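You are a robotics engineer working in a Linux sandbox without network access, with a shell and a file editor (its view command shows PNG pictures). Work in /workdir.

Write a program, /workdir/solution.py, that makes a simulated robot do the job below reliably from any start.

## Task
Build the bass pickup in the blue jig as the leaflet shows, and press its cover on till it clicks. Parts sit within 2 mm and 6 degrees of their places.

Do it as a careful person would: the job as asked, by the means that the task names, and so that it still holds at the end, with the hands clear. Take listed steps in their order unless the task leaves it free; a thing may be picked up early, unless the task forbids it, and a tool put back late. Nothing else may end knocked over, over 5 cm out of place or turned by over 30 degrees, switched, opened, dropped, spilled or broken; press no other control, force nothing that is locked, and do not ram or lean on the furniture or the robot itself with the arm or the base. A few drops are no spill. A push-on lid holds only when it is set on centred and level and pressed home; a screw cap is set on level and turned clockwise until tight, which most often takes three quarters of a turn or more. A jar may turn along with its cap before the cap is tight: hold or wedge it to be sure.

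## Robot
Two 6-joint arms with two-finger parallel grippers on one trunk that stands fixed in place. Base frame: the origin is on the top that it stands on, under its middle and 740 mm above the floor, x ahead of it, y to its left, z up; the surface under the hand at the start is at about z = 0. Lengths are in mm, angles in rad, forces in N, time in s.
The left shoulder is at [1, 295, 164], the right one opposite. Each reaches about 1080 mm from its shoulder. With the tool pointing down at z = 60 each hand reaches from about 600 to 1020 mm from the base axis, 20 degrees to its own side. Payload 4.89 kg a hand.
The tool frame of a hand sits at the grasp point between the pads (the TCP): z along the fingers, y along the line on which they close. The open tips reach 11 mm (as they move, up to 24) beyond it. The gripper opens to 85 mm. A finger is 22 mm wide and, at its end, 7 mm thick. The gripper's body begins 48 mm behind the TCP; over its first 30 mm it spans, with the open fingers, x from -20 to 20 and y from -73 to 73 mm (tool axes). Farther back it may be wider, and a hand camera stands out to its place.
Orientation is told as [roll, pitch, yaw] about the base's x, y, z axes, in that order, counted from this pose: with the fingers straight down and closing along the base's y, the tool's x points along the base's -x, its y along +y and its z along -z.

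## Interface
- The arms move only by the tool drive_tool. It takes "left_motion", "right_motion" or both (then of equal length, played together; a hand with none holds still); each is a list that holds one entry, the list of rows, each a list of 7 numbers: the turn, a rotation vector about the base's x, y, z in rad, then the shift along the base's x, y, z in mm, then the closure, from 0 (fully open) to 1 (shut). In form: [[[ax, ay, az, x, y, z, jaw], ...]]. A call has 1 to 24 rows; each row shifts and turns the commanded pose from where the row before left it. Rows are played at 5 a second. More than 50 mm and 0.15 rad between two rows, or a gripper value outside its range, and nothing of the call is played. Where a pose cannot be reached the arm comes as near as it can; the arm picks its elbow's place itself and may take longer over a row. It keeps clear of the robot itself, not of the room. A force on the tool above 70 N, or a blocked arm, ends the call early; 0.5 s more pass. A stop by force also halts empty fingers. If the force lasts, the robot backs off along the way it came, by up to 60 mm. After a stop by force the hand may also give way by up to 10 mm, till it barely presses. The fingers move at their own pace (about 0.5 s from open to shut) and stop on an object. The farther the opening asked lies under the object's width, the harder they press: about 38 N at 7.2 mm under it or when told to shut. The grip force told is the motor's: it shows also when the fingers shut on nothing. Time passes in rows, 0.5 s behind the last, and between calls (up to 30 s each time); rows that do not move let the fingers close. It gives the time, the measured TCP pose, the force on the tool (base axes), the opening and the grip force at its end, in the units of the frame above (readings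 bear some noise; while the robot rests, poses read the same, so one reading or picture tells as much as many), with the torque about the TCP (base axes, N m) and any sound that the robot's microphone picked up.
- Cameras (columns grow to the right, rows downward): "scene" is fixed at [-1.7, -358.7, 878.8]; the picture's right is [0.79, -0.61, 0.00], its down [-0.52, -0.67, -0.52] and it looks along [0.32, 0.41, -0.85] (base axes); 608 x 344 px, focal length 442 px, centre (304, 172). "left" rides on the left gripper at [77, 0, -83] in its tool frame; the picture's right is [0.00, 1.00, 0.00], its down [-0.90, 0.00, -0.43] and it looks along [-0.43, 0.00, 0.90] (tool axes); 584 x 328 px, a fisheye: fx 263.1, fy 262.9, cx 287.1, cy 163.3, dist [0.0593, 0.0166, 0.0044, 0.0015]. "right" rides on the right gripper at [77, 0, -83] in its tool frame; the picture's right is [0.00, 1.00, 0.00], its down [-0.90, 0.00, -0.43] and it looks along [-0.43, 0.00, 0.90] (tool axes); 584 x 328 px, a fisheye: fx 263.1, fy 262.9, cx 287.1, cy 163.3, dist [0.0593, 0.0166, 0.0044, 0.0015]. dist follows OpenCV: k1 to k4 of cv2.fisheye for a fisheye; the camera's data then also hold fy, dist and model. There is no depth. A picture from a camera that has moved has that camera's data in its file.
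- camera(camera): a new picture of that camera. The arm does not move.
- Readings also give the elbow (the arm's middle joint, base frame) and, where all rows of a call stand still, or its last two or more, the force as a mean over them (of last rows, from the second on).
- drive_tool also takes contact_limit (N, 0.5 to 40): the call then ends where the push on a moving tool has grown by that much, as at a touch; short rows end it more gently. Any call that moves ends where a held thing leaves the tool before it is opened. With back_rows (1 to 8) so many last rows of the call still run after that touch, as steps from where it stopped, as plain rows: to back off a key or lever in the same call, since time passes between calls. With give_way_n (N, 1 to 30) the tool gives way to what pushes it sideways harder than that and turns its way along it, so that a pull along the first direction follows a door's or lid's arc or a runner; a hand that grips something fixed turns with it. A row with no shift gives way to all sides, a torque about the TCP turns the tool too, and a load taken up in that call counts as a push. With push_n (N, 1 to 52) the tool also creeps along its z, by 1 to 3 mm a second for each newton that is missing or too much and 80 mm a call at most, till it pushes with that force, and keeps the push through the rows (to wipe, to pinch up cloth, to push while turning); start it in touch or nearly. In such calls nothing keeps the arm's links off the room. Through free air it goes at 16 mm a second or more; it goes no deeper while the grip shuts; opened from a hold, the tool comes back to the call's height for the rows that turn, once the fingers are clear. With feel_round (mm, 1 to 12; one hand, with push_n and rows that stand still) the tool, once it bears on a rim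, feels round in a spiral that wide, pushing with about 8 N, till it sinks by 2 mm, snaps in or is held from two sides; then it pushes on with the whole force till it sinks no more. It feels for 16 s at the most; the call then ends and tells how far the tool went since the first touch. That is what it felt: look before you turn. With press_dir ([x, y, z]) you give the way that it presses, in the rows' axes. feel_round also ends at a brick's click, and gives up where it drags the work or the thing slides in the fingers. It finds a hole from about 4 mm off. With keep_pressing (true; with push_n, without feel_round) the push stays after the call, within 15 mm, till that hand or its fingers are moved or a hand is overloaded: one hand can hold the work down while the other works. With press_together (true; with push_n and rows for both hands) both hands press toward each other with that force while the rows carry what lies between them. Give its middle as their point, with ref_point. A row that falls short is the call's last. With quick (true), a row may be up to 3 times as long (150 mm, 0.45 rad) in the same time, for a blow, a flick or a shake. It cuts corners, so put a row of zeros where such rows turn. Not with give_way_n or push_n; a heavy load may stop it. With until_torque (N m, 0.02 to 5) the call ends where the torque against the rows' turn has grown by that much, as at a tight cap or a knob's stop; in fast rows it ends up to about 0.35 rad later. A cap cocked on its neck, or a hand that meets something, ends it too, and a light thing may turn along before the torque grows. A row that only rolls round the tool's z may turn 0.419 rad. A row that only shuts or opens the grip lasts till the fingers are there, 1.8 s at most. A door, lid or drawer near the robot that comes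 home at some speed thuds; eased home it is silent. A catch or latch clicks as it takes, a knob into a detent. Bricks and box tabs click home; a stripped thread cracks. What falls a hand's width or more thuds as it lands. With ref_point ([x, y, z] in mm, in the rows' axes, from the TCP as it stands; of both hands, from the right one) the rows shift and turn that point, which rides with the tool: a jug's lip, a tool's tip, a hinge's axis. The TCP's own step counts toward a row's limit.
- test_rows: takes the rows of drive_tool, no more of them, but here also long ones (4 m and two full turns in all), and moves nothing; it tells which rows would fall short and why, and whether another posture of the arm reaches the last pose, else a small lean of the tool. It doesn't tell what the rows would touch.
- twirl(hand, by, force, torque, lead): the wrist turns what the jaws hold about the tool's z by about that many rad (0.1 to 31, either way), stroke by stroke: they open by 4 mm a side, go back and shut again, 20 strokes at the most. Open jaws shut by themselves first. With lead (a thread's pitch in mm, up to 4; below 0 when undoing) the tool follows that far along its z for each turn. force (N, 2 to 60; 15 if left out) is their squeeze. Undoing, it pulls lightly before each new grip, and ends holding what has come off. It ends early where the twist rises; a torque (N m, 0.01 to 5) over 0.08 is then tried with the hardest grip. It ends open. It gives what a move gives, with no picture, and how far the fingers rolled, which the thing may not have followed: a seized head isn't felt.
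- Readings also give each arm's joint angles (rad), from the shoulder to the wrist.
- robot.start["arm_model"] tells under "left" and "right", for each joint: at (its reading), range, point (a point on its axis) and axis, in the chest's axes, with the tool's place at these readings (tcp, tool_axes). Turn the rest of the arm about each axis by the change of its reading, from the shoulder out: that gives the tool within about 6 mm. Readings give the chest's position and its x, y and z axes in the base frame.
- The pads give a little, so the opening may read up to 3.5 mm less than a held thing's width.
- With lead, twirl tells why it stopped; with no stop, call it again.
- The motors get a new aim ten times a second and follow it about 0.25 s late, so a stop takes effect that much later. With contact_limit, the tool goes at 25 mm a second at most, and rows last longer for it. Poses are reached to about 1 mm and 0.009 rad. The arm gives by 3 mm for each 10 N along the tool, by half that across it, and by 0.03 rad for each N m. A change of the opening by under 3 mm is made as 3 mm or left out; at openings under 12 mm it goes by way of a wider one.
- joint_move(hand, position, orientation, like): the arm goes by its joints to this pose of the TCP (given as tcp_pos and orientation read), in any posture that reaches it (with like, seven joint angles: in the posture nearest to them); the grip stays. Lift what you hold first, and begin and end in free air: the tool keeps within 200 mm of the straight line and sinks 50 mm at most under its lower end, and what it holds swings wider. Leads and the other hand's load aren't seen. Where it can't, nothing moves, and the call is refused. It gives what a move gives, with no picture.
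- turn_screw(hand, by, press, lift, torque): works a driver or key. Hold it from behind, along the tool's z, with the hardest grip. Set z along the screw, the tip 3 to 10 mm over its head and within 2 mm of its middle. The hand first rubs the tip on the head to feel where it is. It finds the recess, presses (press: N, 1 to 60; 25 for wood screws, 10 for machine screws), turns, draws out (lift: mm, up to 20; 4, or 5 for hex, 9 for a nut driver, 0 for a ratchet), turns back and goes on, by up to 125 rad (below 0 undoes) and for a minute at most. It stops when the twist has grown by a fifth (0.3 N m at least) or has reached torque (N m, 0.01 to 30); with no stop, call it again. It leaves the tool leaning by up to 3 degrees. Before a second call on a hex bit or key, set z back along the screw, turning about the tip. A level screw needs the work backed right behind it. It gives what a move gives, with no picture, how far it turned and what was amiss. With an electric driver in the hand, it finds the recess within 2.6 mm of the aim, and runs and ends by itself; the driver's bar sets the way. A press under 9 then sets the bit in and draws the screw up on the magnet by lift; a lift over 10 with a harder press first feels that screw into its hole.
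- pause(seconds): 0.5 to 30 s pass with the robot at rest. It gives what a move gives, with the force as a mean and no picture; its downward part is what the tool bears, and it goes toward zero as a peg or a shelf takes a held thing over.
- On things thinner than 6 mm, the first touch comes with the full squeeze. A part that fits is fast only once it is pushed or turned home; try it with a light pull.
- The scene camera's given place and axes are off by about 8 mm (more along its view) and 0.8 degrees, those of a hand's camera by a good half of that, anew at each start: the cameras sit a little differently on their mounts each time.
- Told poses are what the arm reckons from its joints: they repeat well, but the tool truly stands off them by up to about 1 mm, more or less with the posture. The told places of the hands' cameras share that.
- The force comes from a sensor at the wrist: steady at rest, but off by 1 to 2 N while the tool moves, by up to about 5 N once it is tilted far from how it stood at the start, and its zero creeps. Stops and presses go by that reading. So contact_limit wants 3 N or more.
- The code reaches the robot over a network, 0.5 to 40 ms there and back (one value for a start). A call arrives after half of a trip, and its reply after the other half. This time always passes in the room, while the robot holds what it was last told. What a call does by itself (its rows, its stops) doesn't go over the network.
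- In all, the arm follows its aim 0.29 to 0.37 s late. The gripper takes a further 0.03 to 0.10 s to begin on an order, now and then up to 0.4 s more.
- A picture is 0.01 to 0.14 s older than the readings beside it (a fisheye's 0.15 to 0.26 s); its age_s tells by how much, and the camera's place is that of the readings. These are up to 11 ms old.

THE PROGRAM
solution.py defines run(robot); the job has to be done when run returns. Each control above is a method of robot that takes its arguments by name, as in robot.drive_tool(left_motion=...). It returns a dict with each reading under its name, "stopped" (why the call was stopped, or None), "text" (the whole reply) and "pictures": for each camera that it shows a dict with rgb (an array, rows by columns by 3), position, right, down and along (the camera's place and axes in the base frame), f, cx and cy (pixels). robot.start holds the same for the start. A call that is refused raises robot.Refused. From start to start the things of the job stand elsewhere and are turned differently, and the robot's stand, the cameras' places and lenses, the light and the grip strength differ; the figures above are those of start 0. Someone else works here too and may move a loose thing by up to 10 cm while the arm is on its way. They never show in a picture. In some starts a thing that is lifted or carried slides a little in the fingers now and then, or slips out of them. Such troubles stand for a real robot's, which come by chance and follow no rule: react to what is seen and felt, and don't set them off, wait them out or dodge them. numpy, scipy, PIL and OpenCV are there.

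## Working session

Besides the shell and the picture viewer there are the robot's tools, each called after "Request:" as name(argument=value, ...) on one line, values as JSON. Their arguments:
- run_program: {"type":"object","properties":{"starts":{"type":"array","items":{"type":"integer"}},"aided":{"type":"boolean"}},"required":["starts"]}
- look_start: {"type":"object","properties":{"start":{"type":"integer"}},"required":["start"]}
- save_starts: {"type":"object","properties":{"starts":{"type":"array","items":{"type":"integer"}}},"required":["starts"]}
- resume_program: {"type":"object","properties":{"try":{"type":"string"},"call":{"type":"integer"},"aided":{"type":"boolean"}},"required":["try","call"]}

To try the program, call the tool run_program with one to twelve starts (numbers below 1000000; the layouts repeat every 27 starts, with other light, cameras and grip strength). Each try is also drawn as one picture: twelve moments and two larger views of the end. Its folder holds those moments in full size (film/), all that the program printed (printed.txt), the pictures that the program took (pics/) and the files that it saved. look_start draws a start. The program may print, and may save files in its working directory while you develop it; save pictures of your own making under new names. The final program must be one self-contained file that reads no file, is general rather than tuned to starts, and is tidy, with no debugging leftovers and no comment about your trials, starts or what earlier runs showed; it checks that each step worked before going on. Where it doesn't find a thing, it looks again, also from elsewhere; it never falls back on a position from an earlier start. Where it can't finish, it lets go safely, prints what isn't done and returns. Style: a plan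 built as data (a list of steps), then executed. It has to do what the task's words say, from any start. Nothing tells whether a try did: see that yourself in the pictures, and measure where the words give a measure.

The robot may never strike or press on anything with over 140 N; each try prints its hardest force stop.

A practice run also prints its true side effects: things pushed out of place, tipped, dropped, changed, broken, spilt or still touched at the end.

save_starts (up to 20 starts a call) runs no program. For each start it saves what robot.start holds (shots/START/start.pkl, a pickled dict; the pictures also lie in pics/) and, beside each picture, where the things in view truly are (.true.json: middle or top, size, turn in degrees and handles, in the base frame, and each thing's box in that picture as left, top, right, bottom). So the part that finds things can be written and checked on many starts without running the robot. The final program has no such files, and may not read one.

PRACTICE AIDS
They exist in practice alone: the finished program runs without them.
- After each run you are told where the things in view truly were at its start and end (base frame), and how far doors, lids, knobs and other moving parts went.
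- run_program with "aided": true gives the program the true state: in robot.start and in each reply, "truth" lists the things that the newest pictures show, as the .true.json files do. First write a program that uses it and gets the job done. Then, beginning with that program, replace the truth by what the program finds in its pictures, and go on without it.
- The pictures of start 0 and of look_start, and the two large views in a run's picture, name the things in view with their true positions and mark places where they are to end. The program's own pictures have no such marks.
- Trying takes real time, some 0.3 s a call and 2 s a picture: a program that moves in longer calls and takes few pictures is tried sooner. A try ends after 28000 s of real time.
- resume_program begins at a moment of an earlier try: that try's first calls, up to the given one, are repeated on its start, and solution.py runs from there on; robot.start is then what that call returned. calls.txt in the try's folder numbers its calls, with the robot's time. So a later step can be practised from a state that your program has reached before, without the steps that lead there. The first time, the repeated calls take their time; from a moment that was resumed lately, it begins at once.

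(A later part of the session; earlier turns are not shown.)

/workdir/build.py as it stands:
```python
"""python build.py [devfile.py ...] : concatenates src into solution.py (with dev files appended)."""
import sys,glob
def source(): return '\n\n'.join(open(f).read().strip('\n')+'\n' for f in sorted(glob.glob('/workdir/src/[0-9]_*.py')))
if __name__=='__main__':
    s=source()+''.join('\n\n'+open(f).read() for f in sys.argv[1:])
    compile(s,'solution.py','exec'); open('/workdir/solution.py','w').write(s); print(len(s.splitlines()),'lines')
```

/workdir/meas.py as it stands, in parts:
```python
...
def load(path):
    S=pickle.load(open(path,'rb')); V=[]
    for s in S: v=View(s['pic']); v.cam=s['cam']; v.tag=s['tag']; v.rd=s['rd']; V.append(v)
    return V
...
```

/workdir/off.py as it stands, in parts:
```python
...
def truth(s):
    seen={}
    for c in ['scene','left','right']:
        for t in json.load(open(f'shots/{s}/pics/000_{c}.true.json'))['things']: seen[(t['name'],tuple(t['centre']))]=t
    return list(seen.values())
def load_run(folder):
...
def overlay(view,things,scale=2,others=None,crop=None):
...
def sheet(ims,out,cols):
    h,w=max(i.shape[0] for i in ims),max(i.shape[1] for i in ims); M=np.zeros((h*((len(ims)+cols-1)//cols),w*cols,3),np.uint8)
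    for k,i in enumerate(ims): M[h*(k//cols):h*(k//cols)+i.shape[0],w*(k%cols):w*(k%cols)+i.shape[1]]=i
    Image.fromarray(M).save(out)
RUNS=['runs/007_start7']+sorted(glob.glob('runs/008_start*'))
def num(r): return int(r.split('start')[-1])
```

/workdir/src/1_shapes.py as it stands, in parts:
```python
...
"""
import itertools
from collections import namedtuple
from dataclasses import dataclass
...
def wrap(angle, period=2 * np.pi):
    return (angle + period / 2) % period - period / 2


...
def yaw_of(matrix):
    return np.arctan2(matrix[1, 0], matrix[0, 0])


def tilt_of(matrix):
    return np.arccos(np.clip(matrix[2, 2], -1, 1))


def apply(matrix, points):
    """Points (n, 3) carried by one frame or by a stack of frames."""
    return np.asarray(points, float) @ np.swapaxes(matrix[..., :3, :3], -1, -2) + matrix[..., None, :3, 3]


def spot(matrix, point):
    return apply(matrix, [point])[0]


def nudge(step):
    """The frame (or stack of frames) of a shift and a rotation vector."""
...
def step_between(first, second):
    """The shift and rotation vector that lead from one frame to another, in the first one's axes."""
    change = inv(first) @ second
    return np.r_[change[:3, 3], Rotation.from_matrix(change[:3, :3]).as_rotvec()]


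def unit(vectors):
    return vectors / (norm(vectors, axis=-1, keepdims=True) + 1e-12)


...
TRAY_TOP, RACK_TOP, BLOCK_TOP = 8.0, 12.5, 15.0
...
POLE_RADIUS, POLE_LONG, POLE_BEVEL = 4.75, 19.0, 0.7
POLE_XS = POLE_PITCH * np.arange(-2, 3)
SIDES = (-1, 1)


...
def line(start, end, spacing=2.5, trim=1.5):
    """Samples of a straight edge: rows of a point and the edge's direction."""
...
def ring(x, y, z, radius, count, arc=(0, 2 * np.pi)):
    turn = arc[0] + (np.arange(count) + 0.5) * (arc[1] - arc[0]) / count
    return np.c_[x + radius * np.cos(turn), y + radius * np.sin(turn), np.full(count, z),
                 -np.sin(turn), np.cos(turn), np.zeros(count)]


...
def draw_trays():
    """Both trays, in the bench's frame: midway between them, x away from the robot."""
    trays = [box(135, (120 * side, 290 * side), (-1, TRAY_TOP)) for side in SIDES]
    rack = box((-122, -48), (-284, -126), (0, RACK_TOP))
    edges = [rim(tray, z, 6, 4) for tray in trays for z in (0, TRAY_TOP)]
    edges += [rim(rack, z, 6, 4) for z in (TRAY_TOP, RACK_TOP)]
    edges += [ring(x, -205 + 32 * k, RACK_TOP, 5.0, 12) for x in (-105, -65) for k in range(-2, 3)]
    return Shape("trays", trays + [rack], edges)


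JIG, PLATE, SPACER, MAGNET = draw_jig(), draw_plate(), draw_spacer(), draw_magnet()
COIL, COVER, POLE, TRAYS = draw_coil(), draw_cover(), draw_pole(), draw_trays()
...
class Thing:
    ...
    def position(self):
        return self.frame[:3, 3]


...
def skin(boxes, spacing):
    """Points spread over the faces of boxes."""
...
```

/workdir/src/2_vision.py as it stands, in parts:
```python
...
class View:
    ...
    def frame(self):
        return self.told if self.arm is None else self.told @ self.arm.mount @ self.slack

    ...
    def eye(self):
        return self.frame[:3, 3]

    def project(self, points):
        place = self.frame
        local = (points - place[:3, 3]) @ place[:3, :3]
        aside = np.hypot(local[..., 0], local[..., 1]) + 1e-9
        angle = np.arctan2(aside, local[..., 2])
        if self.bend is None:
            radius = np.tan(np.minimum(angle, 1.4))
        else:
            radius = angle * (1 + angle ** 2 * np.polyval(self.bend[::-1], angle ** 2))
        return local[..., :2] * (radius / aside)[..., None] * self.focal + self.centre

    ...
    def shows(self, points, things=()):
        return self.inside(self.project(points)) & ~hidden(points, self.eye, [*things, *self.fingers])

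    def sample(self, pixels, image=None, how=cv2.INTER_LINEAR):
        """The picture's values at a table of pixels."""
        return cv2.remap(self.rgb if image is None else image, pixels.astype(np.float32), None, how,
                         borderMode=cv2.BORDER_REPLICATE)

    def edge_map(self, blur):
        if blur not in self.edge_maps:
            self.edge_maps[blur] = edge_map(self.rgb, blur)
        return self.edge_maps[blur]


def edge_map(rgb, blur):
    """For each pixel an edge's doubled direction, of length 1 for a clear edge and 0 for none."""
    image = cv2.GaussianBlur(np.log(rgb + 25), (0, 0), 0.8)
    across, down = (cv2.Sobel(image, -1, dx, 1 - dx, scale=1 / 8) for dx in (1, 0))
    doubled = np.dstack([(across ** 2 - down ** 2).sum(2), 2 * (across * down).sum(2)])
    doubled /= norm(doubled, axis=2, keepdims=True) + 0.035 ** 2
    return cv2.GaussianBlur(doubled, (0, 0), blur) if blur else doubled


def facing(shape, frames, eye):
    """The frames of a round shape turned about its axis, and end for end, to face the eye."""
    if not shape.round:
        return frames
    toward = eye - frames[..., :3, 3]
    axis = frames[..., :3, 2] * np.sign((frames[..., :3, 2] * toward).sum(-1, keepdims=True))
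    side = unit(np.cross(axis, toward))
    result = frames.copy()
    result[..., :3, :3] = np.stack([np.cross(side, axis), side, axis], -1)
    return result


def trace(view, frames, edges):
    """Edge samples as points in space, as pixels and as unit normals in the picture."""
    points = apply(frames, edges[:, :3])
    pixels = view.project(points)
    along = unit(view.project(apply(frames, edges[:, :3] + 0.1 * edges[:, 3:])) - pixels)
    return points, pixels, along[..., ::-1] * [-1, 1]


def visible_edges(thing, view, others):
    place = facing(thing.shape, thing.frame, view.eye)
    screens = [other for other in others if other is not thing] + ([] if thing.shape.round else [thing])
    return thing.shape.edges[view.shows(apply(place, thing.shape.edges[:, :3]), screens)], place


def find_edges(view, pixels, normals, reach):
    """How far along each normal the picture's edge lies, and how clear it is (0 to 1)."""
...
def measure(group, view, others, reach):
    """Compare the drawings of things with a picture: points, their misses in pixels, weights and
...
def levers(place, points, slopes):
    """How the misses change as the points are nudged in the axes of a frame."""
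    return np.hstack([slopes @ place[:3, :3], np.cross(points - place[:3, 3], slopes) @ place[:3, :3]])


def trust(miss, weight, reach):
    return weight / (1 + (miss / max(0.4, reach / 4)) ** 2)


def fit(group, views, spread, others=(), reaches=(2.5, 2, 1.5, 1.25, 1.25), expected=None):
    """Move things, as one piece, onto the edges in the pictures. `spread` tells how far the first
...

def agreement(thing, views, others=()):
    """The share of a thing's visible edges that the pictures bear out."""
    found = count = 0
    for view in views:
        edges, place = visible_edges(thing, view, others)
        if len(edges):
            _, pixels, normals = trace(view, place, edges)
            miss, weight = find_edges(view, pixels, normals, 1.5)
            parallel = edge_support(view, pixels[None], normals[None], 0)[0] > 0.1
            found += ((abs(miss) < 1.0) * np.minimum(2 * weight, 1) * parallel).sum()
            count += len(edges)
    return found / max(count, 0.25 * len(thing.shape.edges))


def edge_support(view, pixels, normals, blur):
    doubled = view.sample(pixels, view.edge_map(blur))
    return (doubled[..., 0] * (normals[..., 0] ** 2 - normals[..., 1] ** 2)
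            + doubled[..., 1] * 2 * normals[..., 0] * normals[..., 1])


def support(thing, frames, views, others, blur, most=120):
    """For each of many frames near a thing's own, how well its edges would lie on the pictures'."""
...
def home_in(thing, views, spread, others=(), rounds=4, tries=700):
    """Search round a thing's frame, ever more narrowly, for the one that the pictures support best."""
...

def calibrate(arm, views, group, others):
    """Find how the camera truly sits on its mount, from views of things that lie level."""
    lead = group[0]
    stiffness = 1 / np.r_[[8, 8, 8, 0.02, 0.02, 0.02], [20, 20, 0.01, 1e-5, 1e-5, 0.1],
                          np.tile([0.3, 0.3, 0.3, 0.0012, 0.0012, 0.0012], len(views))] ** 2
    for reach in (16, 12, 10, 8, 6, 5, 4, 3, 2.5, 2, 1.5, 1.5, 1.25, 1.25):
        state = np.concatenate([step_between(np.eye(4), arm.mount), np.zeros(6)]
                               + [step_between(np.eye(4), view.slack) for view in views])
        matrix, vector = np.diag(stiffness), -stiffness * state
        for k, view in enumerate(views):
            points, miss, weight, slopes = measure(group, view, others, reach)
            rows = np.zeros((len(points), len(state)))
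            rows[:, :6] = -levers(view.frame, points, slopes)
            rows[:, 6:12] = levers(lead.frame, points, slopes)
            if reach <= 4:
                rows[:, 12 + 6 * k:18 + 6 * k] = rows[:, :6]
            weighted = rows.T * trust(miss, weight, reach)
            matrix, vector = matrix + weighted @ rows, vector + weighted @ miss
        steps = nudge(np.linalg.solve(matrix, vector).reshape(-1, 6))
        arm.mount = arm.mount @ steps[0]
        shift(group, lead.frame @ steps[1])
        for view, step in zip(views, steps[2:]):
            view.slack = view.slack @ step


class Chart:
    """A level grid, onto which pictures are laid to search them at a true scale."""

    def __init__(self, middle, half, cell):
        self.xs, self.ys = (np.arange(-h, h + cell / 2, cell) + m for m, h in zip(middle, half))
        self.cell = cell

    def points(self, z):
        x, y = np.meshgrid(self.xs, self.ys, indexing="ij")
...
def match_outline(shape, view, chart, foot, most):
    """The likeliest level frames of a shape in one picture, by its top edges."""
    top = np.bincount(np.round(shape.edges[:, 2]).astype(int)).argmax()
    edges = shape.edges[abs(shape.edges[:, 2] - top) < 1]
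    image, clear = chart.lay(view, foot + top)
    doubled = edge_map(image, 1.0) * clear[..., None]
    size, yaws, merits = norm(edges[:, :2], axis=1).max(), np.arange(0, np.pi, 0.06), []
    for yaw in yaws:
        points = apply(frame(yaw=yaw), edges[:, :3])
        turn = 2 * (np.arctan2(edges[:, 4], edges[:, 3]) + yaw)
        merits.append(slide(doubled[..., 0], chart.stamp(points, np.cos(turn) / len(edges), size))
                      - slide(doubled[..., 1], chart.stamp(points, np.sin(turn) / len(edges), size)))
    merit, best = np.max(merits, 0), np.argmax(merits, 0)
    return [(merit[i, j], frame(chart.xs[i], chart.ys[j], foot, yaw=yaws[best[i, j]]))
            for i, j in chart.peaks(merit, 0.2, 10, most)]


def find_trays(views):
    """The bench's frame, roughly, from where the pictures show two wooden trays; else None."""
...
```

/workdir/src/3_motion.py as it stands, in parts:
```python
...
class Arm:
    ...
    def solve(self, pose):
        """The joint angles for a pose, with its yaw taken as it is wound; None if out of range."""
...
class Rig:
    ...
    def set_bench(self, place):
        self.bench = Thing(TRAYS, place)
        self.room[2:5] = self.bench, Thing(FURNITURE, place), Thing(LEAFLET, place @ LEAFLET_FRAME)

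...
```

```bash
cd /workdir; python - <<'EOF'
s=open('src/2_vision.py').read()
a=s.index("def calibrate("); b=s.index("class Chart:")
s=s[:a]+'''def calibrate(arm, views, targets, reaches):
    """Find how the camera truly sits on its mount, from views of things that stand on the bench."""
    stiffness = 1 / np.r_[[8, 8, 8, 0.02, 0.02, 0.02], np.tile([20, 20, 0.01, 1e-5, 1e-5, 0.1], len(targets)),
                          np.tile([0.3, 0.3, 0.3, 0.0012, 0.0012, 0.0012], len(views))] ** 2
    for reach in reaches:
        state = np.concatenate([step_between(np.eye(4), arm.mount), np.zeros(6 * len(targets))]
                               + [step_between(np.eye(4), view.slack) for view in views])
        matrix, vector = np.diag(stiffness), -stiffness * state
        for (k, view), (j, target) in itertools.product(enumerate(views), enumerate(targets)):
            points, miss, weight, slopes = measure([target], view, targets, reach)
            rows = np.zeros((len(points), len(state) // 6, 6))
            rows[:, 0] = -levers(view.frame, points, slopes)
            rows[:, 1 + j] = levers(target.frame, points, slopes)
            rows[:, 1 + len(targets) + k] = rows[:, 0] * (reach <= 4)
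            rows = rows.reshape(len(points), len(state))
            weighted = rows.T * trust(miss, weight, reach)
            matrix, vector = matrix + weighted @ rows, vector + weighted @ miss
        steps = iter(nudge(np.linalg.solve(matrix, vector).reshape(-1, 6)))
        arm.mount = arm.mount @ next(steps)
        for target in targets:
            target.frame = target.frame @ next(steps)
        for view in views:
            view.slack = view.slack @ next(steps)


'''+s[b:]
open('src/2_vision.py','w').write(s)
EOF
cat > t2.py <<'EOF'
from off import *
out={}
for r in RUNS:
    rig,V,L=load_run(r); arm=rig.arms['right']; jig=Thing(JIG,L['jig']); t=time.time()
    C=[v for v in V if v.tag in('cal','over')]
    calibrate(arm,C,[jig],(16, 12, 10, 8, 6, 5, 4, 3, 2.5, 2, 1.5))
    tr=Thing(TRAYS,find_trays(V)); f0=tr.frame.copy()
    home_in(tr,V[-12:],(4,4,0,0,0,.015),[jig],tries=300)
    calibrate(arm,V,[jig,tr],(3, 2.5, 2, 1.5, 1.25))
    TT=truth(num(r)%27); T=[t_ for t_ in TT if 'jig' in t_['name']][0]; m0=min([t_['centre'] for t_ in TT if 'magnet' in t_['name']])
    m=step_between(np.eye(4),arm.mount)
    print(num(r),'mount',m[:3],np.degrees(m[3:]),'jig err',jig.position[:2]-T['centre'][:2],round(np.degrees(wrap(yaw_of(jig.frame)-np.radians(T['yaw']),np.pi)),2),'tray',f0[:2,3]-tr.position[:2],tr.position[:2]-[m0[0]+100,m0[1]-205],round(np.degrees(yaw_of(tr.frame)),2),round(time.time()-t,1))
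    print('     slack',np.array([norm(step_between(np.eye(4),v.slack)[:3]) for v in V]).round(1), 'agree',agreement(tr,V,[jig]).round(2))
    out[r]=(arm.mount,jig.frame,tr.frame,[v.slack for v in V])
pickle.dump(out,open('cal.pkl','wb'))
sheet([overlay(v,[jig,tr],1.5) for v in V[-6:]],'v/a.png',2)
EOF
python t2.py
```

```text
7 mount [-2.93 -2.11  2.67] [-0.   -0.1  -0.04] jig err [0.08 0.02] -0.42 tray [0.74 0.33] [-0.74 -0.33] -0.0 3.7
     slack [0.3 0.6 0.5 0.6 0.6 0.4 0.3 0.5 0.4 0.3 0.6 0.6 0.6 0.4 0.3 0.2 0.3 0.3 0.6 0.3] agree 0.76
27 mount [-1.6  -3.82  1.4 ] [0.22 0.37 0.42] jig err [-0.03  0.17] 0.11 tray [-4.32 -0.04] [-0.68  0.04] 0.02 3.3
     slack [0.1 0.3 0.5 0.5 0.3 0.6 0.3 0.3 0.6 0.6 0.4 0.5 0.3 0.2 0.3 0.3 0.1 0.2 0.7] agree 0.77
28 mount [-1.81  1.58 -2.5 ] [-0.32 -0.28 -0.08] jig err [ 0.  -0.6] -0.19 tray [0.38 0.48] [-0.38 -0.48] -0.08 3.2
     slack [0.2 0.5 0.5 0.2 0.4 0.2 0.3 0.8 0.4 0.3 0.3 0.5 0.3 0.2 0.4 0.3 0.3 0.2 0.6] agree 0.82
31 mount [ 3.19 -0.86  0.28] [0.07 0.47 0.15] jig err [ 0.24 -0.25] -0.04 tray [0.28 0.34] [-0.28 -0.34] -0.04 3.1
     slack [0.1 0.5 0.5 0.2 0.4 0.3 0.3 0.7 0.4 0.4 0.2 0.2 0.7 0.2 0.3 0.2 0.2 0.1 0.3] agree 0.79
39 mount [-3.12 -5.04  2.64] [-0.46  0.65 -0.38] jig err [0.43 0.25] 0.35 tray [ 0.38 -0.22] [-0.38  0.22] 0.02 3.4
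     slack [0.4 0.5 0.7 0.4 0.4 0.6 0.4 0.6 0.6 0.3 0.6 0.4 0.2 0.2 0.3 0.2 0.1 0.2 0.6] agree 0.78
41 mount [4.76 4.76 0.07] [ 0.08 -0.4   0.33] jig err [0.12 0.04] 0.38 tray [-3.26 -2.78] [5.26 2.78] 1.46 3.2
     slack [0.1 0.5 0.6 0.2 0.5 0.5 0.3 0.6 0.3 0.4 0.3 0.2 0.4 0.1 0.4 0.2 0.3 0.2 0.4] agree 0.78
44 mount [-0.32  1.9   0.63] [ 0.09 -0.08 -0.2 ] jig err [0.08 0.3 ] 0.09 tray [ 0.6  -0.23] [-0.6   0.23] 0.03 3.1
     slack [0.1 0.5 0.4 0.4 0.5 0.5 0.5 0.5 0.6 0.3 0.3 0.7 0.3 0.2 0.3 0.3 0.2 0.2 0.6] agree 0.79
46 mount [-1.72 -0.16  6.76] [-0.16 -0.49 -0.26] jig err [-0.28  0.41] 0.07 tray [-3.98 -0.21] [-1.02  0.21] 0.02 3.1
     slack [0.2 0.6 0.5 0.5 0.5 0.6 0.5 0.3 0.7 0.5 0.2 0.6 0.4 0.2 0.4 0.2 0.1 0.2 0.6] agree 0.77
47 mount [ 3.18 -2.26  4.62] [-0.16 -0.04  0.55] jig err [-0.26  0.36] -0.17 tray [-4.28  0.09] [-0.72 -0.09] -0.02 3.2
     slack [0.3 0.3 0.4 0.6 0.7 0.6 0.2 0.7 0.6 0.5 0.3 0.4 0.4 0.3 0.6 0.4 0.3 0.4 0.4] agree 0.78
50 mount [-1.09  5.32  3.47] [ 0.22 -0.2  -0.42] jig err [0.07 0.18] 0.35 tray [ 0.33 -0.18] [-0.33  0.18] -0.01 3.1
     slack [0.3 0.5 0.5 0.4 0.4 0.4 0.2 0.7 0.6 0.3 0.4 0.4 0.3 0.3 0.4 0.3 0.3 0.4 0.4] agree 0.79
52 mount [0.87 0.12 4.01] [0.24 0.15 0.23] jig err [-0.32  0.06] 0.07 tray [-3.97 -0.  ] [-1.03  0.  ] 0.03 3.1
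     slack [0.2 0.5 0.5 0.5 0.4 0.5 0.3 0.5 0.5 0.5 0.2 0.4 0.4 0.3 0.3 0.3 0.2 0.2 0.6] agree 0.78
```

View /workdir/v/a.png

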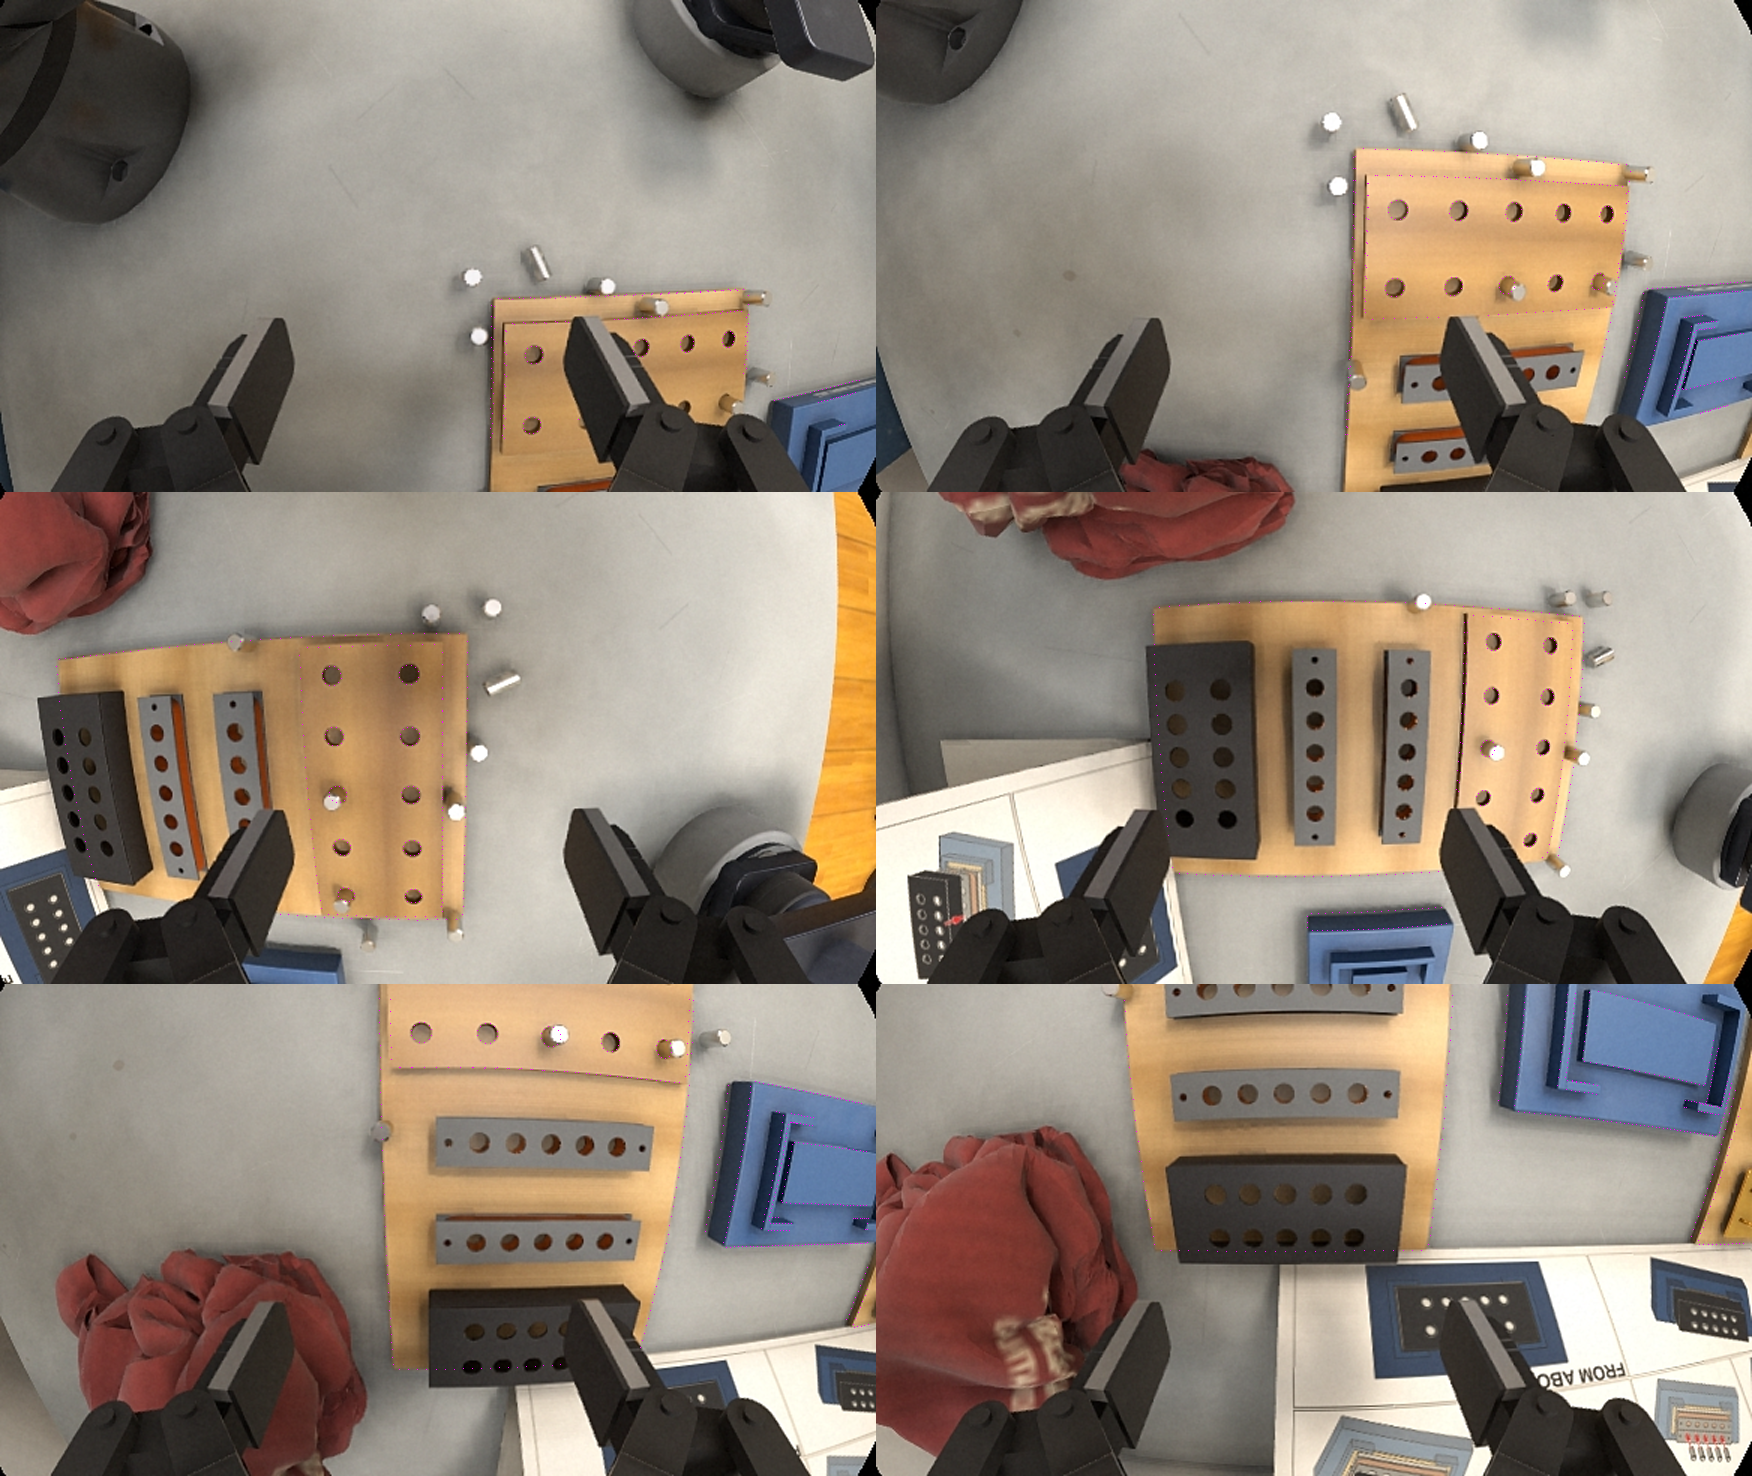

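```bash
cd /workdir; cat > src/4_finding.py <<'EOF'
# ---------------------------------------------------------------- finding things in pictures

LYING_LOOSE = (3, 3, 2.5, 0.1, 0.06, 0.05)


def views_of(thing, views, others=(), most=4):
    """The pictures that show a thing best."""
    def worth(view):
        return len(visible_edges(thing, view, others)[0]) / norm(view.eye - thing.position) ** 2
    ranked = sorted(((worth(view), k) for k, view in enumerate(views)), reverse=True)
    return [views[k] for value, k in ranked[:most] if value > 0.15 * ranked[0][0]]


def colour_of(thing, view, others):
    points = apply(thing.frame, thing.shape.face)
    points = points[view.shows(points, [other for other in others if other is not thing])]
    return np.median(view.sample(view.project(points)[None])[0], 0) if len(points) > 3 else None


def has_its_colour(thing, views, others=()):
    """Whether a thing's top has the right colour in any picture; glare may spoil it in some."""
    for colour in (colour_of(thing, view, others) for view in views):
        if colour is not None:
            red, green, blue = np.log(colour + 10)
            grey = abs(red - blue) < 0.3
            if {JIG: blue - red > 0.25, PLATE: green - blue > 0.62 and red - green < 0.5 * (green - blue),
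                    SPACER: grey and colour[1] > 120, COVER: colour[1] < 100}.get(thing.shape, grey):
                return True
    return False


def is_there(thing, views, others=()):
    return agreement(thing, views, others) > 0.62 and has_its_colour(thing, views, others)


def find_parts(shape, views, others, count):
    """Up to so many more things of a shape that lie more or less level in the pictures."""
    feet = (0.0,) if shape is JIG else (TRAY_TOP, BLOCK_TOP, 0.0)
    guesses = []
    for view in views:
        chart = Chart(view.middle()[:2], (190, 190), 1.5)
        guesses += [(merit, place, view) for merit, place in match_outline(shape, view, chart, feet[0], count + 2)]
    found, tried = [], []
    for _, place, view in sorted(guesses, key=lambda guess: -guess[0])[:10 + 6 * count]:
        known = [*others, *found]
        if len(found) == count or any(norm(place[:2, 3] - where[:2]) < 11
                                      for where in tried + [thing.position for thing in known]):
            continue
        thing = Thing(shape, place)
        tried.append(thing.position)
        near = views_of(thing, views, known)
        if not has_its_colour(thing, near, known):
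            continue
        way = (view.eye - thing.position) / (view.eye[2] - thing.position[2] - shape.face[0, 2])
        frames = np.array([frame(*way * (foot - feet[0])) @ place for foot in feet])
        thing.frame = frames[support(thing, frames, near, known, 2.0).argmax()]
        spread = (3, 3, 0.1, 0.002, 0.002, 0.05) if shape is JIG else LYING_LOOSE
        home_in(thing, near, spread, known, rounds=5)
        fit([thing], near, spread, known)
        if is_there(thing, near, known):
            found.append(thing)
    return found
EOF
python - <<'EOF'
s=open('/workdir/src/2_vision.py').read()
s=s.replace('''    def project(self, points):''','''    def middle(self):
        """The point of the bench in the middle of the part of the picture that no finger hides."""
        way = self.frame[:3, :3] @ [0, -0.15, 1]
        return self.eye - way * self.eye[2] / min(way[2], -0.5)

    def project(self, points):''')
open('/workdir/src/2_vision.py','w').write(s)
EOF
cat >> off.py <<'EOF'
def load_cal(r):
    rig,V,L=load_run(r); m,j,t,sl=pickle.load(open('cal.pkl','rb'))[r]; rig.arms['right'].mount=m; rig.set_bench(t)
    for v,s in zip(V,sl): v.slack=s
    return rig,V,Thing(JIG,j)
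EOF
cat > t3.py <<'EOF'
from off import *
out={}
for r in RUNS:
    rig,V,jig=load_cal(r); t=time.time(); TT=truth(num(r)%27); known=[jig]; S=[v for v in V if v.tag in('left','right')]
    print(num(r))
    for shape,n,key in((COVER,1,'cover'),(PLATE,1,'plate'),(SPACER,2,'spacer'),(COIL,2,'coil'),(MAGNET,2,'magnet')):
        f=find_parts(shape,S,known,n); known+=f
        if len(f)<n: print('   MISSING',key)
        for th in f:
            c=spot(th.frame,(th.shape.low+th.shape.high)/2); e=min([c-t_['centre'] for t_ in TT if key in t_['name']] or [c],key=norm); near=views_of(th,S,known)
            cols=[colour_of(th,v,known) for v in near]
            print('  ',key,e.round(1),'z',th.position[2].round(1),'tilt',np.degrees(tilt_of(th.frame)).round(1),'ag',agreement(th,near,known).round(2),len(near),[c.astype(int).tolist() for c in cols if c is not None][:2])
    print('   ',round(time.time()-t,1)); out[r]=[(k.shape.name,k.frame) for k in known]
pickle.dump(out,open('parts.pkl','wb'))
EOF
python t3.py
```

```text
7
   cover [ 467.4 -370.9   18.7] z 7.7 tilt 0.1 ag 0.94 4 [[44, 42, 39], [52, 50, 46]]
   plate [-0.5  0.3  0.8] z 15.5 tilt 1.3 ag 0.9 4 [[160, 120, 50], [146, 108, 43]]
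   spacer [0.  0.3 0.2] z 15.2 tilt 0.8 ag 0.79 4 [[254, 253, 227], [221, 208, 183]]
   spacer [-0.3  0.4 -0.2] z 14.8 tilt 1.2 ag 0.77 4 [[254, 254, 236], [254, 254, 243]]
   coil [-0.3 -0.7 -1.4] z 7.1 tilt 0.6 ag 0.98 4 [[93, 93, 88], [94, 94, 89]]
   coil [ 0.3 -0.9 -1.4] z 7.1 tilt 1.4 ag 0.99 4 [[91, 89, 85], [99, 99, 95]]
   magnet [-0.8  0.1 -0.7] z 14.3 tilt 1.4 ag 0.83 3 [[211, 206, 201], [204, 199, 192]]
   magnet [-0.3  0.6 -0. ] z 15.0 tilt 0.8 ag 0.86 3 [[219, 214, 205], [190, 184, 178]]
    19.8
27
   cover [417.2 -70.4  19.2] z 8.2 tilt 0.1 ag 0.98 4 [[42, 40, 37], [52, 50, 46]]
   plate [-0.1  0.4 -0. ] z 14.7 tilt 1.1 ag 0.99 3 [[128, 94, 37], [146, 109, 45]]
   spacer [-0.2  0.5 -0.3] z 14.7 tilt 0.2 ag 0.91 3 [[231, 226, 208], [227, 219, 200]]
   spacer [-0.2  0.5 -0.4] z 14.6 tilt 1.8 ag 0.92 3 [[212, 204, 183], [190, 182, 164]]
   coil [ 0.2 -0.5 -0.9] z 7.6 tilt 0.3 ag 1.0 4 [[105, 104, 99], [90, 89, 86]]
   coil [ 0.3 -0.5 -1. ] z 7.5 tilt 0.9 ag 0.95 4 [[123, 120, 115], [122, 121, 116]]
   magnet [-1.9  0.3 -2.5] z 12.6 tilt 12.0 ag 0.69 2 [[163, 159, 154], [150, 147, 141]]
   magnet [  47.5 -122.8   -8. ] z 7.4 tilt 33.1 ag 0.91 3 [[36, 43, 50], [36, 42, 50]]
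    18.1
28
   cover [ 467.7 -120.6   18.3] z 7.3 tilt 0.3 ag 0.95 4 [[43, 38, 34], [51, 45, 40]]
   plate [ 0.3 -0.1 -0.3] z 14.5 tilt 1.5 ag 0.94 3 [[130, 89, 33], [157, 111, 44]]
   spacer [ 0.1  0.3 -0.9] z 14.1 tilt 0.5 ag 0.93 3 [[217, 194, 165], [234, 212, 181]]
   spacer [ 0.7  0.2 -0.9] z 14.1 tilt 3.3 ag 0.92 3 [[201, 180, 152], [192, 171, 144]]
   coil [ 0.1 -0.7 -1.5] z 7.0 tilt 0.5 ag 0.95 4 [[111, 103, 93], [99, 92, 83]]
   coil [ 0.4 -0.8 -1.7] z 6.8 tilt 1.0 ag 0.92 4 [[99, 91, 82], [96, 89, 80]]
   magnet [ 0.   0.2 -1.1] z 13.9 tilt 3.7 ag 0.96 2 [[160, 145, 132], [150, 137, 123]]
   magnet [  80.7 -142.5   -7.6] z 7.7 tilt 25.4 ag 0.7 3 [[34, 38, 43], [29, 34, 39]]
    17.9
31
   cover [ 467.6 -270.5   18.9] z 7.9 tilt 0.1 ag 0.92 4 [[60, 56, 53], [48, 45, 41]]
   plate [0.7 0.2 0.1] z 14.8 tilt 1.3 ag 0.98 3 [[185, 143, 61], [223, 171, 76]]
   spacer [ 0.5  0.3 -0.8] z 14.2 tilt 0.9 ag 0.94 2 [[254, 254, 254], [254, 250, 244]]
   spacer [ 0.9  0.3 -0.3] z 14.7 tilt 2.2 ag 0.91 3 [[251, 246, 238], [255, 254, 243]]
   coil [ 0.6 -0.5 -1.2] z 7.3 tilt 1.8 ag 0.99 4 [[109, 106, 101], [115, 111, 107]]
   coil [ 0.2 -0.3 -1.7] z 6.8 tilt 0.4 ag 0.97 4 [[115, 113, 107], [80, 79, 74]]
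   magnet [  48.  -116.3   -3.3] z 12.1 tilt 28.2 ag 0.73 4 [[78, 94, 97], [46, 53, 64]]
   magnet [ 204.4 -320.3   -0.2] z 15.2 tilt 26.4 ag 0.78 4 [[59, 68, 84], [59, 69, 86]]
    17.0
39
   cover [ 493.2 -175.2   19.4] z 8.4 tilt 0.5 ag 0.89 4 [[47, 46, 43], [41, 39, 36]]
   plate [ 0.2  0.6 -0. ] z 14.7 tilt 1.0 ag 0.97 3 [[160, 123, 51], [155, 117, 48]]
   spacer [-0.   0.8 -0.2] z 14.8 tilt 0.4 ag 0.91 3 [[231, 228, 204], [254, 253, 229]]
   spacer [ 0.4  0.8 -0.2] z 14.8 tilt 1.1 ag 0.9 3 [[236, 232, 206], [219, 212, 186]]
   coil [ 0.5 -0.1 -0.3] z 8.2 tilt 1.4 ag 0.97 4 [[94, 94, 90], [120, 121, 114]]
   coil [ 0.4  0.3 -1.3] z 7.2 tilt 0.3 ag 0.97 4 [[122, 124, 116], [124, 125, 118]]
   magnet [-0.5  0.3 -1.2] z 13.8 tilt 1.0 ag 0.89 2 [[156, 155, 148], [170, 169, 161]]
   magnet [0.2 0.5 0.1] z 15.1 tilt 1.3 ag 0.95 2 [[157, 156, 147], [170, 168, 160]]
    17.1
41
   cover [421.4 -59.7  18.8] z 7.8 tilt 0.2 ag 0.94 4 [[34, 32, 28], [43, 41, 36]]
   plate [0.1 0.5 0.4] z 15.2 tilt 1.6 ag 0.97 3 [[122, 91, 34], [135, 101, 39]]
   spacer [ 0.3  0.8 -0.1] z 14.9 tilt 0.9 ag 0.91 3 [[218, 212, 183], [212, 204, 177]]
   spacer [0.6 0.9 0.2] z 15.2 tilt 1.6 ag 0.92 3 [[206, 198, 170], [181, 173, 146]]
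   coil [ 0.3 -0.  -1.6] z 6.9 tilt 0.5 ag 0.96 4 [[100, 99, 90], [95, 95, 86]]
   coil [ 0.3 -0.2 -1.1] z 7.4 tilt 0.2 ag 0.97 4 [[87, 86, 78], [67, 67, 60]]
   magnet [  65.8 -132.3   -3.9] z 11.3 tilt 25.2 ag 0.84 4 [[30, 38, 43], [30, 37, 43]]
   magnet [-0.3  0.5 -1.4] z 13.6 tilt 2.4 ag 0.89 2 [[146, 144, 132], [134, 131, 121]]
    16.7
44
   cover [417.6 -69.8  18.9] z 7.9 tilt 0.7 ag 0.94 4 [[47, 46, 42], [50, 49, 44]]
   plate [-0.1  0.7 -0.3] z 14.4 tilt 1.0 ag 0.96 3 [[138, 107, 43], [140, 108, 43]]
   spacer [ 0.1  0.7 -0.4] z 14.6 tilt 1.9 ag 0.92 3 [[233, 229, 199], [201, 196, 168]]
   spacer [-0.3  0.7 -0.3] z 14.7 tilt 0.2 ag 0.92 3 [[235, 232, 203], [254, 253, 222]]
   coil [ 0.4  0.2 -1.6] z 6.9 tilt 0.7 ag 0.94 4 [[135, 139, 129], [116, 120, 110]]
   coil [ 0.4  0.2 -1.4] z 7.1 tilt 0.4 ag 0.95 4 [[100, 102, 94], [93, 96, 89]]
   magnet [0.1 0.2 0.3] z 15.3 tilt 3.1 ag 0.96 2 [[164, 164, 153], [164, 165, 152]]
   magnet [-1.1  0.1 -1.6] z 13.4 tilt 1.2 ag 0.89 2 [[167, 169, 158], [176, 176, 166]]
    17.7
46
   cover [416.8 -70.2  19.2] z 8.2 tilt 0.3 ag 0.97 4 [[47, 42, 36], [50, 44, 39]]
   plate [-0.5  0.8  0.2] z 10.1 tilt 8.8 ag 0.98 3 [[138, 97, 35], [147, 103, 38]]
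   spacer [-0.6  0.4  0. ] z 15.0 tilt 2.2 ag 0.93 3 [[249, 226, 192], [229, 208, 177]]
   spacer [-0.3  0.5 -0.2] z 14.8 tilt 0.6 ag 0.95 3 [[240, 216, 182], [208, 186, 156]]
   coil [-0.  -0.1 -0.8] z 7.7 tilt 1.2 ag 0.95 4 [[113, 105, 93], [76, 70, 62]]
   coil [-0.2  0.1 -1.7] z 6.8 tilt 0.5 ag 0.97 4 [[123, 114, 102], [97, 90, 81]]
   magnet [-0.9 -0.3 -0.9] z 14.1 tilt 1.3 ag 0.94 2 [[171, 158, 144], [159, 147, 135]]
   magnet [  50.5 -287.   -16.8] z -1.6 tilt 20.9 ag 0.77 4 [[82, 77, 70], [89, 84, 76]]
    18.0
47
   cover [ 467.6 -120.4   18. ] z 7.0 tilt 0.3 ag 0.95 4 [[42, 38, 34], [57, 53, 49]]
   plate [-0.3 -1.   2.7] z 9.7 tilt 12.8 ag 0.97 2 [[153, 111, 43], [145, 105, 41]]
   spacer [-0.6  0.4  0.6] z 15.6 tilt 1.6 ag 0.8 3 [[217, 200, 172], [196, 180, 152]]
   spacer [-0.5  0.5  0.4] z 15.4 tilt 1.2 ag 0.83 3 [[232, 216, 189], [250, 234, 204]]
   coil [ 0.2 -0.5 -1.4] z 7.1 tilt 0.5 ag 0.97 4 [[97, 94, 86], [92, 88, 81]]
   coil [-0.  -0.5 -1.4] z 7.1 tilt 0.3 ag 0.99 4 [[115, 111, 102], [100, 96, 88]]
   magnet [-0.7  0.8 -0.2] z 14.8 tilt 2.6 ag 0.88 2 [[175, 166, 155], [145, 137, 127]]
   magnet [0.2 0.8 1.1] z 16.1 tilt 4.7 ag 0.95 2 [[176, 167, 156], [140, 133, 122]]
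    18.7
50
   cover [417.6 -70.1  19.4] z 8.4 tilt 0.3 ag 0.97 4 [[48, 46, 44], [48, 45, 43]]
   plate [0.2 0.4 0.1] z 14.9 tilt 1.9 ag 0.87 3 [[132, 99, 41], [132, 98, 40]]
   spacer [ 0.   0.9 -0.5] z 14.5 tilt 0.5 ag 0.89 3 [[225, 219, 202], [219, 212, 197]]
   spacer [ 0.7  0.8 -0.3] z 14.7 tilt 3.9 ag 0.87 3 [[208, 200, 181], [208, 199, 179]]
   coil [ 0.5  0.1 -1.3] z 7.2 tilt 0.7 ag 0.98 4 [[115, 114, 111], [105, 104, 101]]
   coil [ 0.7 -0.  -0.5] z 8.0 tilt 0.4 ag 0.99 4 [[98, 97, 94], [110, 109, 106]]
   magnet [ 0.2  0.9 -0.6] z 14.4 tilt 5.0 ag 0.95 2 [[143, 140, 137], [138, 135, 131]]
   magnet [-1.   0.4 -2.8] z 12.3 tilt 6.7 ag 0.82 2 [[147, 143, 140], [152, 150, 146]]
    19.4
52
   cover [416.9 -70.4  19.4] z 8.4 tilt 0.1 ag 0.98 4 [[58, 54, 52], [64, 59, 57]]
   plate [-0.5  0.6  0.6] z 15.3 tilt 0.8 ag 0.98 3 [[152, 113, 47], [173, 130, 57]]
   spacer [-0.1  0.4 -0.1] z 14.9 tilt 2.0 ag 0.88 3 [[241, 231, 211], [245, 233, 208]]
   spacer [-0.5  0.5  0.2] z 15.2 tilt 0.1 ag 0.97 3 [[254, 251, 234], [254, 254, 241]]
   coil [-0.  -0.4 -0.7] z 7.8 tilt 1.0 ag 0.98 4 [[123, 120, 115], [122, 118, 114]]
   coil [-0.3 -0.1 -1.8] z 6.7 tilt 0.7 ag 0.95 4 [[132, 130, 126], [141, 137, 133]]
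   magnet [-0.3 -0.1 -0.1] z 14.9 tilt 3.3 ag 0.9 2 [[194, 187, 183], [190, 183, 178]]
   magnet [-0.2 -0.1  0.2] z 15.2 tilt 4.2 ag 0.91 2 [[191, 184, 178], [171, 164, 158]]
    22.4
```

```bash
cd /workdir; python - <<'EOF'
s=open('/workdir/src/2_vision.py').read()
s=s.replace('''    def edge_map(self, blur):
        if blur not in self.edge_maps:
            self.edge_maps[blur] = edge_map(self.rgb, blur)
        return self.edge_maps[blur]
''','''    def edge_map(self, blur):
        if blur not in self.edge_maps:
            self.edge_maps[blur] = cv2.GaussianBlur(self.edge_map(0), (0, 0), blur) if blur else edge_map(self.rgb)
        return self.edge_maps[blur]

    def redness(self):
        red, green, blue = np.moveaxis(np.log(cv2.GaussianBlur(self.rgb, (0, 0), 1) + 8), 2, 0)
        return (red - green > 0.45) & (green - blue < 0.4 * (red - green))

    def without(self, trays, things):
        """The same picture, blind to the edges that the trays, other things and the cloth explain."""
        blind = cv2.morphologyEx(self.redness().astype(np.uint8), cv2.MORPH_OPEN, np.ones((5, 5)))
        for thing in [*things, *self.fingers]:
            for solid in thing.shape.boxes:
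                pixels = self.project(apply(thing.frame, skin([solid], 15)))
                cv2.fillConvexPoly(blind, cv2.convexHull(pixels.round().astype(np.int32)), 1)
        _, pixels, normals = trace(self, trays.frame, visible_edges(trays, self, ())[0])
        known = np.zeros(blind.shape + (2,), np.float32)
        for pixel, normal in zip(pixels, normals):
            ends = [tuple(int(16 * v) for v in pixel + 4 * side * normal[::-1] * [-1, 1]) for side in SIDES]
            cv2.line(known, *ends, (normal[0] ** 2 - normal[1] ** 2, 2 * normal[0] * normal[1]), 3, shift=4)
        edges = self.edge_map(0) * (1 - cv2.dilate(blind, np.ones((4, 4))))[..., None]
        result = copy.copy(self)
        result.edge_maps = {0: edges * ((unit(edges) * known).sum(2, keepdims=True) < 0.7)}
        return result
''')
s=s.replace("def edge_map(rgb, blur):","def edge_map(rgb):").replace('''    doubled /= norm(doubled, axis=2, keepdims=True) + 0.035 ** 2
    return cv2.GaussianBlur(doubled, (0, 0), blur) if blur else doubled''','''    return doubled / (norm(doubled, axis=2, keepdims=True) + 0.035 ** 2)''')
s=s.replace("doubled = edge_map(image, 1.0) * clear[..., None]","doubled = cv2.GaussianBlur(edge_map(image), (0, 0), 1.0) * clear[..., None]")
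a=s.index("def agreement("); b=s.index("def edge_support(")
s=s[:a]+'''def agreement(thing, views, others=()):
    """The share of a thing's visible edges that the pictures bear out, on its poorer way:
    lengthwise or crosswise."""
    found, count = np.zeros(2), np.zeros(2)
    for view in views:
        edges, place = visible_edges(thing, view, others)
        if len(edges):
            _, pixels, normals = trace(view, place, edges)
            miss, weight = find_edges(view, pixels, normals, 1.5)
            parallel = edge_support(view, pixels[None], normals[None], 0)[0] > 0.1
            found += ((abs(miss) < 1.0) * np.minimum(2 * weight, 1) * parallel) @ edges[:, 3:5] ** 2
            count += (edges[:, 3:5] ** 2).sum(0)
    return (found / np.maximum(count, 0.25 * (thing.shape.edges[:, 3:5] ** 2).sum(0))).min()


'''+s[b:]
open('/workdir/src/2_vision.py','w').write(s)
s=open('/workdir/src/1_shapes.py').read()
s=s.replace("import itertools\n","import copy\nimport itertools\n")
open('/workdir/src/1_shapes.py','w').write(s)
s=open('/workdir/src/4_finding.py').read()
a=s.index("def is_there(")
s=s[:a]+'''def is_there(thing, views, others=()):
    return agreement(thing, views, others) > 0.55 and has_its_colour(thing, views, others)


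def find_parts(shape, views, others, count):
    """Up to so many more things of a shape that lie more or less level in the pictures."""
    feet = {JIG: [0.0], COIL: [TRAY_TOP, 0.0], COVER: [TRAY_TOP, 0.0]}.get(shape, [BLOCK_TOP, TRAY_TOP, 0.0])
    guesses = []
    for view in views:
        for _, place in match_outline(shape, view, Chart(view.middle()[:2], (190, 190), 1.5), feet[0], count + 4):
            thing = Thing(shape, place)
            if all(norm(place[:2, 3] - other.position[:2]) > 11 for other in others) and has_its_colour(thing, [view]):
                near = views_of(thing, views, others)
                way = (view.eye - thing.position) / (view.eye[2] - thing.position[2] - shape.face[0, 2])
                frames = np.array([frame(*way * (foot - feet[0])) @ place for foot in feet])
                merit = support(thing, frames, near, others, 1.5)
                guesses.append((merit.max(), Thing(shape, frames[merit.argmax()]), near))
    found, tried = [], []
    spread = (3, 3, 0.1, 0.002, 0.002, 0.05) if shape is JIG else LYING_LOOSE
    for _, thing, near in sorted(guesses, key=lambda guess: -guess[0]):
        if len(found) < count and len(tried) < count + 5 and all(norm(thing.position - old) > 11 for old in tried):
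            tried.append(thing.position)
            home_in(thing, near, spread, [*others, *found], rounds=5)
            fit([thing], near, spread, [*others, *found])
            if tilt_of(thing.frame) < 0.35 and is_there(thing, near, [*others, *found]):
                found.append(thing)
    return found


def ground(trays, points):
    """The height of what lies under points: the bench, a tray, or the rack but for its holes."""
    local = apply(inv(trays.frame), points)[:, None, :2]
    over = ((local > TRAYS.boxes[:, 0, :2]) & (local < TRAYS.boxes[:, 1, :2])).all(2)
    in_hole = (norm(local - RACK_HOLES, axis=2) < POLE_RADIUS).any(1)
    return np.where(in_hole, TRAY_TOP, (over * TRAYS.boxes[:, 1, 2]).max(1))


def resting(trays, places, attitudes):
    """The frames of pole pieces at level places, in each attitude, each let down to the ground."""
    frames = np.repeat(attitudes[None], len(places), 0)
    frames[..., :2, 3] = places[:, None]
    frames = frames.reshape(-1, 4, 4)
    axis = frames[:, :3, 2] * np.where(frames[:, 2:3, 2] < 0, -1, 1)
    sag = unit(axis * axis[:, 2:] - [0, 0, 1]) * (axis[:, 2:] < 0.999)
    lowest = POLE_RADIUS * sag - POLE_LONG / 2 * axis * (axis[:, 2:] > 0.05)
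    frames[:, 2, 3] = ground(trays, frames[:, :3, 3] + lowest) - lowest[:, 2]
    return frames


POLE_ATTITUDES = np.array([frame(pitch=tilt, yaw=yaw) for tilt, count, turn in (
    (0, 1, 0), (0.33, 8, 2), (0.65, 14, 2), (0.97, 18, 2), (np.pi / 2, 12, 1))
    for yaw in np.arange(count) * turn * np.pi / count])


def pole_merit(frames, views, things, blur):
    """How well pole pieces at many frames would lie on the pictures' edges, from -1 to 1."""
    total, weights = np.zeros(len(frames)), np.zeros(len(frames))
    for view in views:
        away = norm(frames[:, :3, 3] - view.eye, axis=1)
        weight = (150 / away) ** 2 * (away < 340) * view.shows(frames[:, :3, 3], things)
        for batch in np.array_split(np.flatnonzero(weight), np.count_nonzero(weight) // 20000 + 1):
            if len(batch):
                _, pixels, normals = trace(view, facing(POLE, frames[batch], view.eye), POLE.edges)
                total[batch] += weight[batch] * edge_support(view, pixels, normals, blur).mean(1)
        weights += weight
    return total / (weights + 0.25)


def busy_places(views, things, chart):
    """The places of a chart where all pictures show edges that run more than one way."""
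    points = chart.points(11)
    total, weights = 0, 0.15
    for view in views:
        edges = view.edge_map(0)
        busy = cv2.GaussianBlur(norm(edges, axis=2), (0, 0), 5) - norm(view.edge_map(5), axis=2)
        away = norm(points - view.eye, axis=2)
        weight = (150 / away) ** 2 * (away < 340) * view.shows(points.reshape(-1, 3), things).reshape(away.shape)
        total, weights = total + weight * np.sqrt(view.sample(view.project(points), busy).clip(0)), weights + weight
    return total / weights
EOF_MARK
'''.replace("EOF_MARK\n","")
open('/workdir/src/4_finding.py','w').write(s)
s=open('/workdir/src/1_shapes.py').read()
s=s.replace("SIDES = (-1, 1)","SIDES = (-1, 1)\nRACK_HOLES = np.array([(x, -205 + 32 * k) for x in (-105, -65) for k in range(-2, 3)], float)")
s=s.replace("[ring(x, -205 + 32 * k, RACK_TOP, 5.0, 12) for x in (-105, -65) for k in range(-2, 3)]","[ring(x, y, RACK_TOP, 5.0, 12) for x, y in RACK_HOLES]")
open('/workdir/src/1_shapes.py','w').write(s)
EOF
sed -i 's/^        for th in f:/        for th in (f if shape is MAGNET else [x for x in f if agreement(x,views_of(x,S,known),known)<.85]):/' t3.py; python t3.py
```

```text
7
   spacer [0.  0.3 0.2] z 15.2 tilt 0.9 ag 0.77 4 [[254, 253, 227], [221, 208, 183]]
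   spacer [-0.3  0.4 -0.1] z 14.9 tilt 1.1 ag 0.8 4 [[254, 254, 236], [254, 254, 243]]
   MISSING magnet
    27.3
27
   MISSING magnet
    24.5
28
   MISSING magnet
    25.5
31
   MISSING magnet
   magnet [ 0.8  0.3 -0.7] z 14.3 tilt 2.9 ag 0.9 2 [[232, 224, 216], [198, 191, 184]]
    30.3
39
   MISSING magnet
    28.3
41
   MISSING magnet
    38.2
44
   MISSING magnet
   magnet [0.1 0.2 0.3] z 15.3 tilt 3.0 ag 0.9 2 [[164, 164, 153], [164, 165, 152]]
    32.3
46
   MISSING magnet
    30.0
47
   spacer [-0.1  0.4  0.4] z 15.4 tilt 4.3 ag 0.8 3 [[217, 200, 172], [197, 180, 153]]
   spacer [-0.6  0.5  0.4] z 15.4 tilt 1.2 ag 0.82 3 [[232, 216, 189], [250, 234, 204]]
   MISSING magnet
    37.3
50
   plate [0.2 0.4 0.1] z 14.8 tilt 1.9 ag 0.83 3 [[132, 99, 41], [132, 98, 40]]
   MISSING magnet
   magnet [ 0.2  0.9 -0.6] z 14.4 tilt 5.1 ag 0.87 2 [[143, 140, 137], [138, 135, 131]]
    57.7
52
   spacer [   5.6 -410.1   -1.4] z 13.6 tilt 0.7 ag 0.55 4 [[133, 130, 126], [141, 138, 133]]
   coil [-0.1 17.6 -0.7] z 7.8 tilt 1.2 ag 0.59 4 [[128, 126, 121], [131, 128, 124]]
   MISSING magnet
   magnet [-0.1 -0.1  0.2] z 15.2 tilt 4.3 ag 0.9 2 [[191, 184, 178], [171, 164, 158]]
    31.5
```

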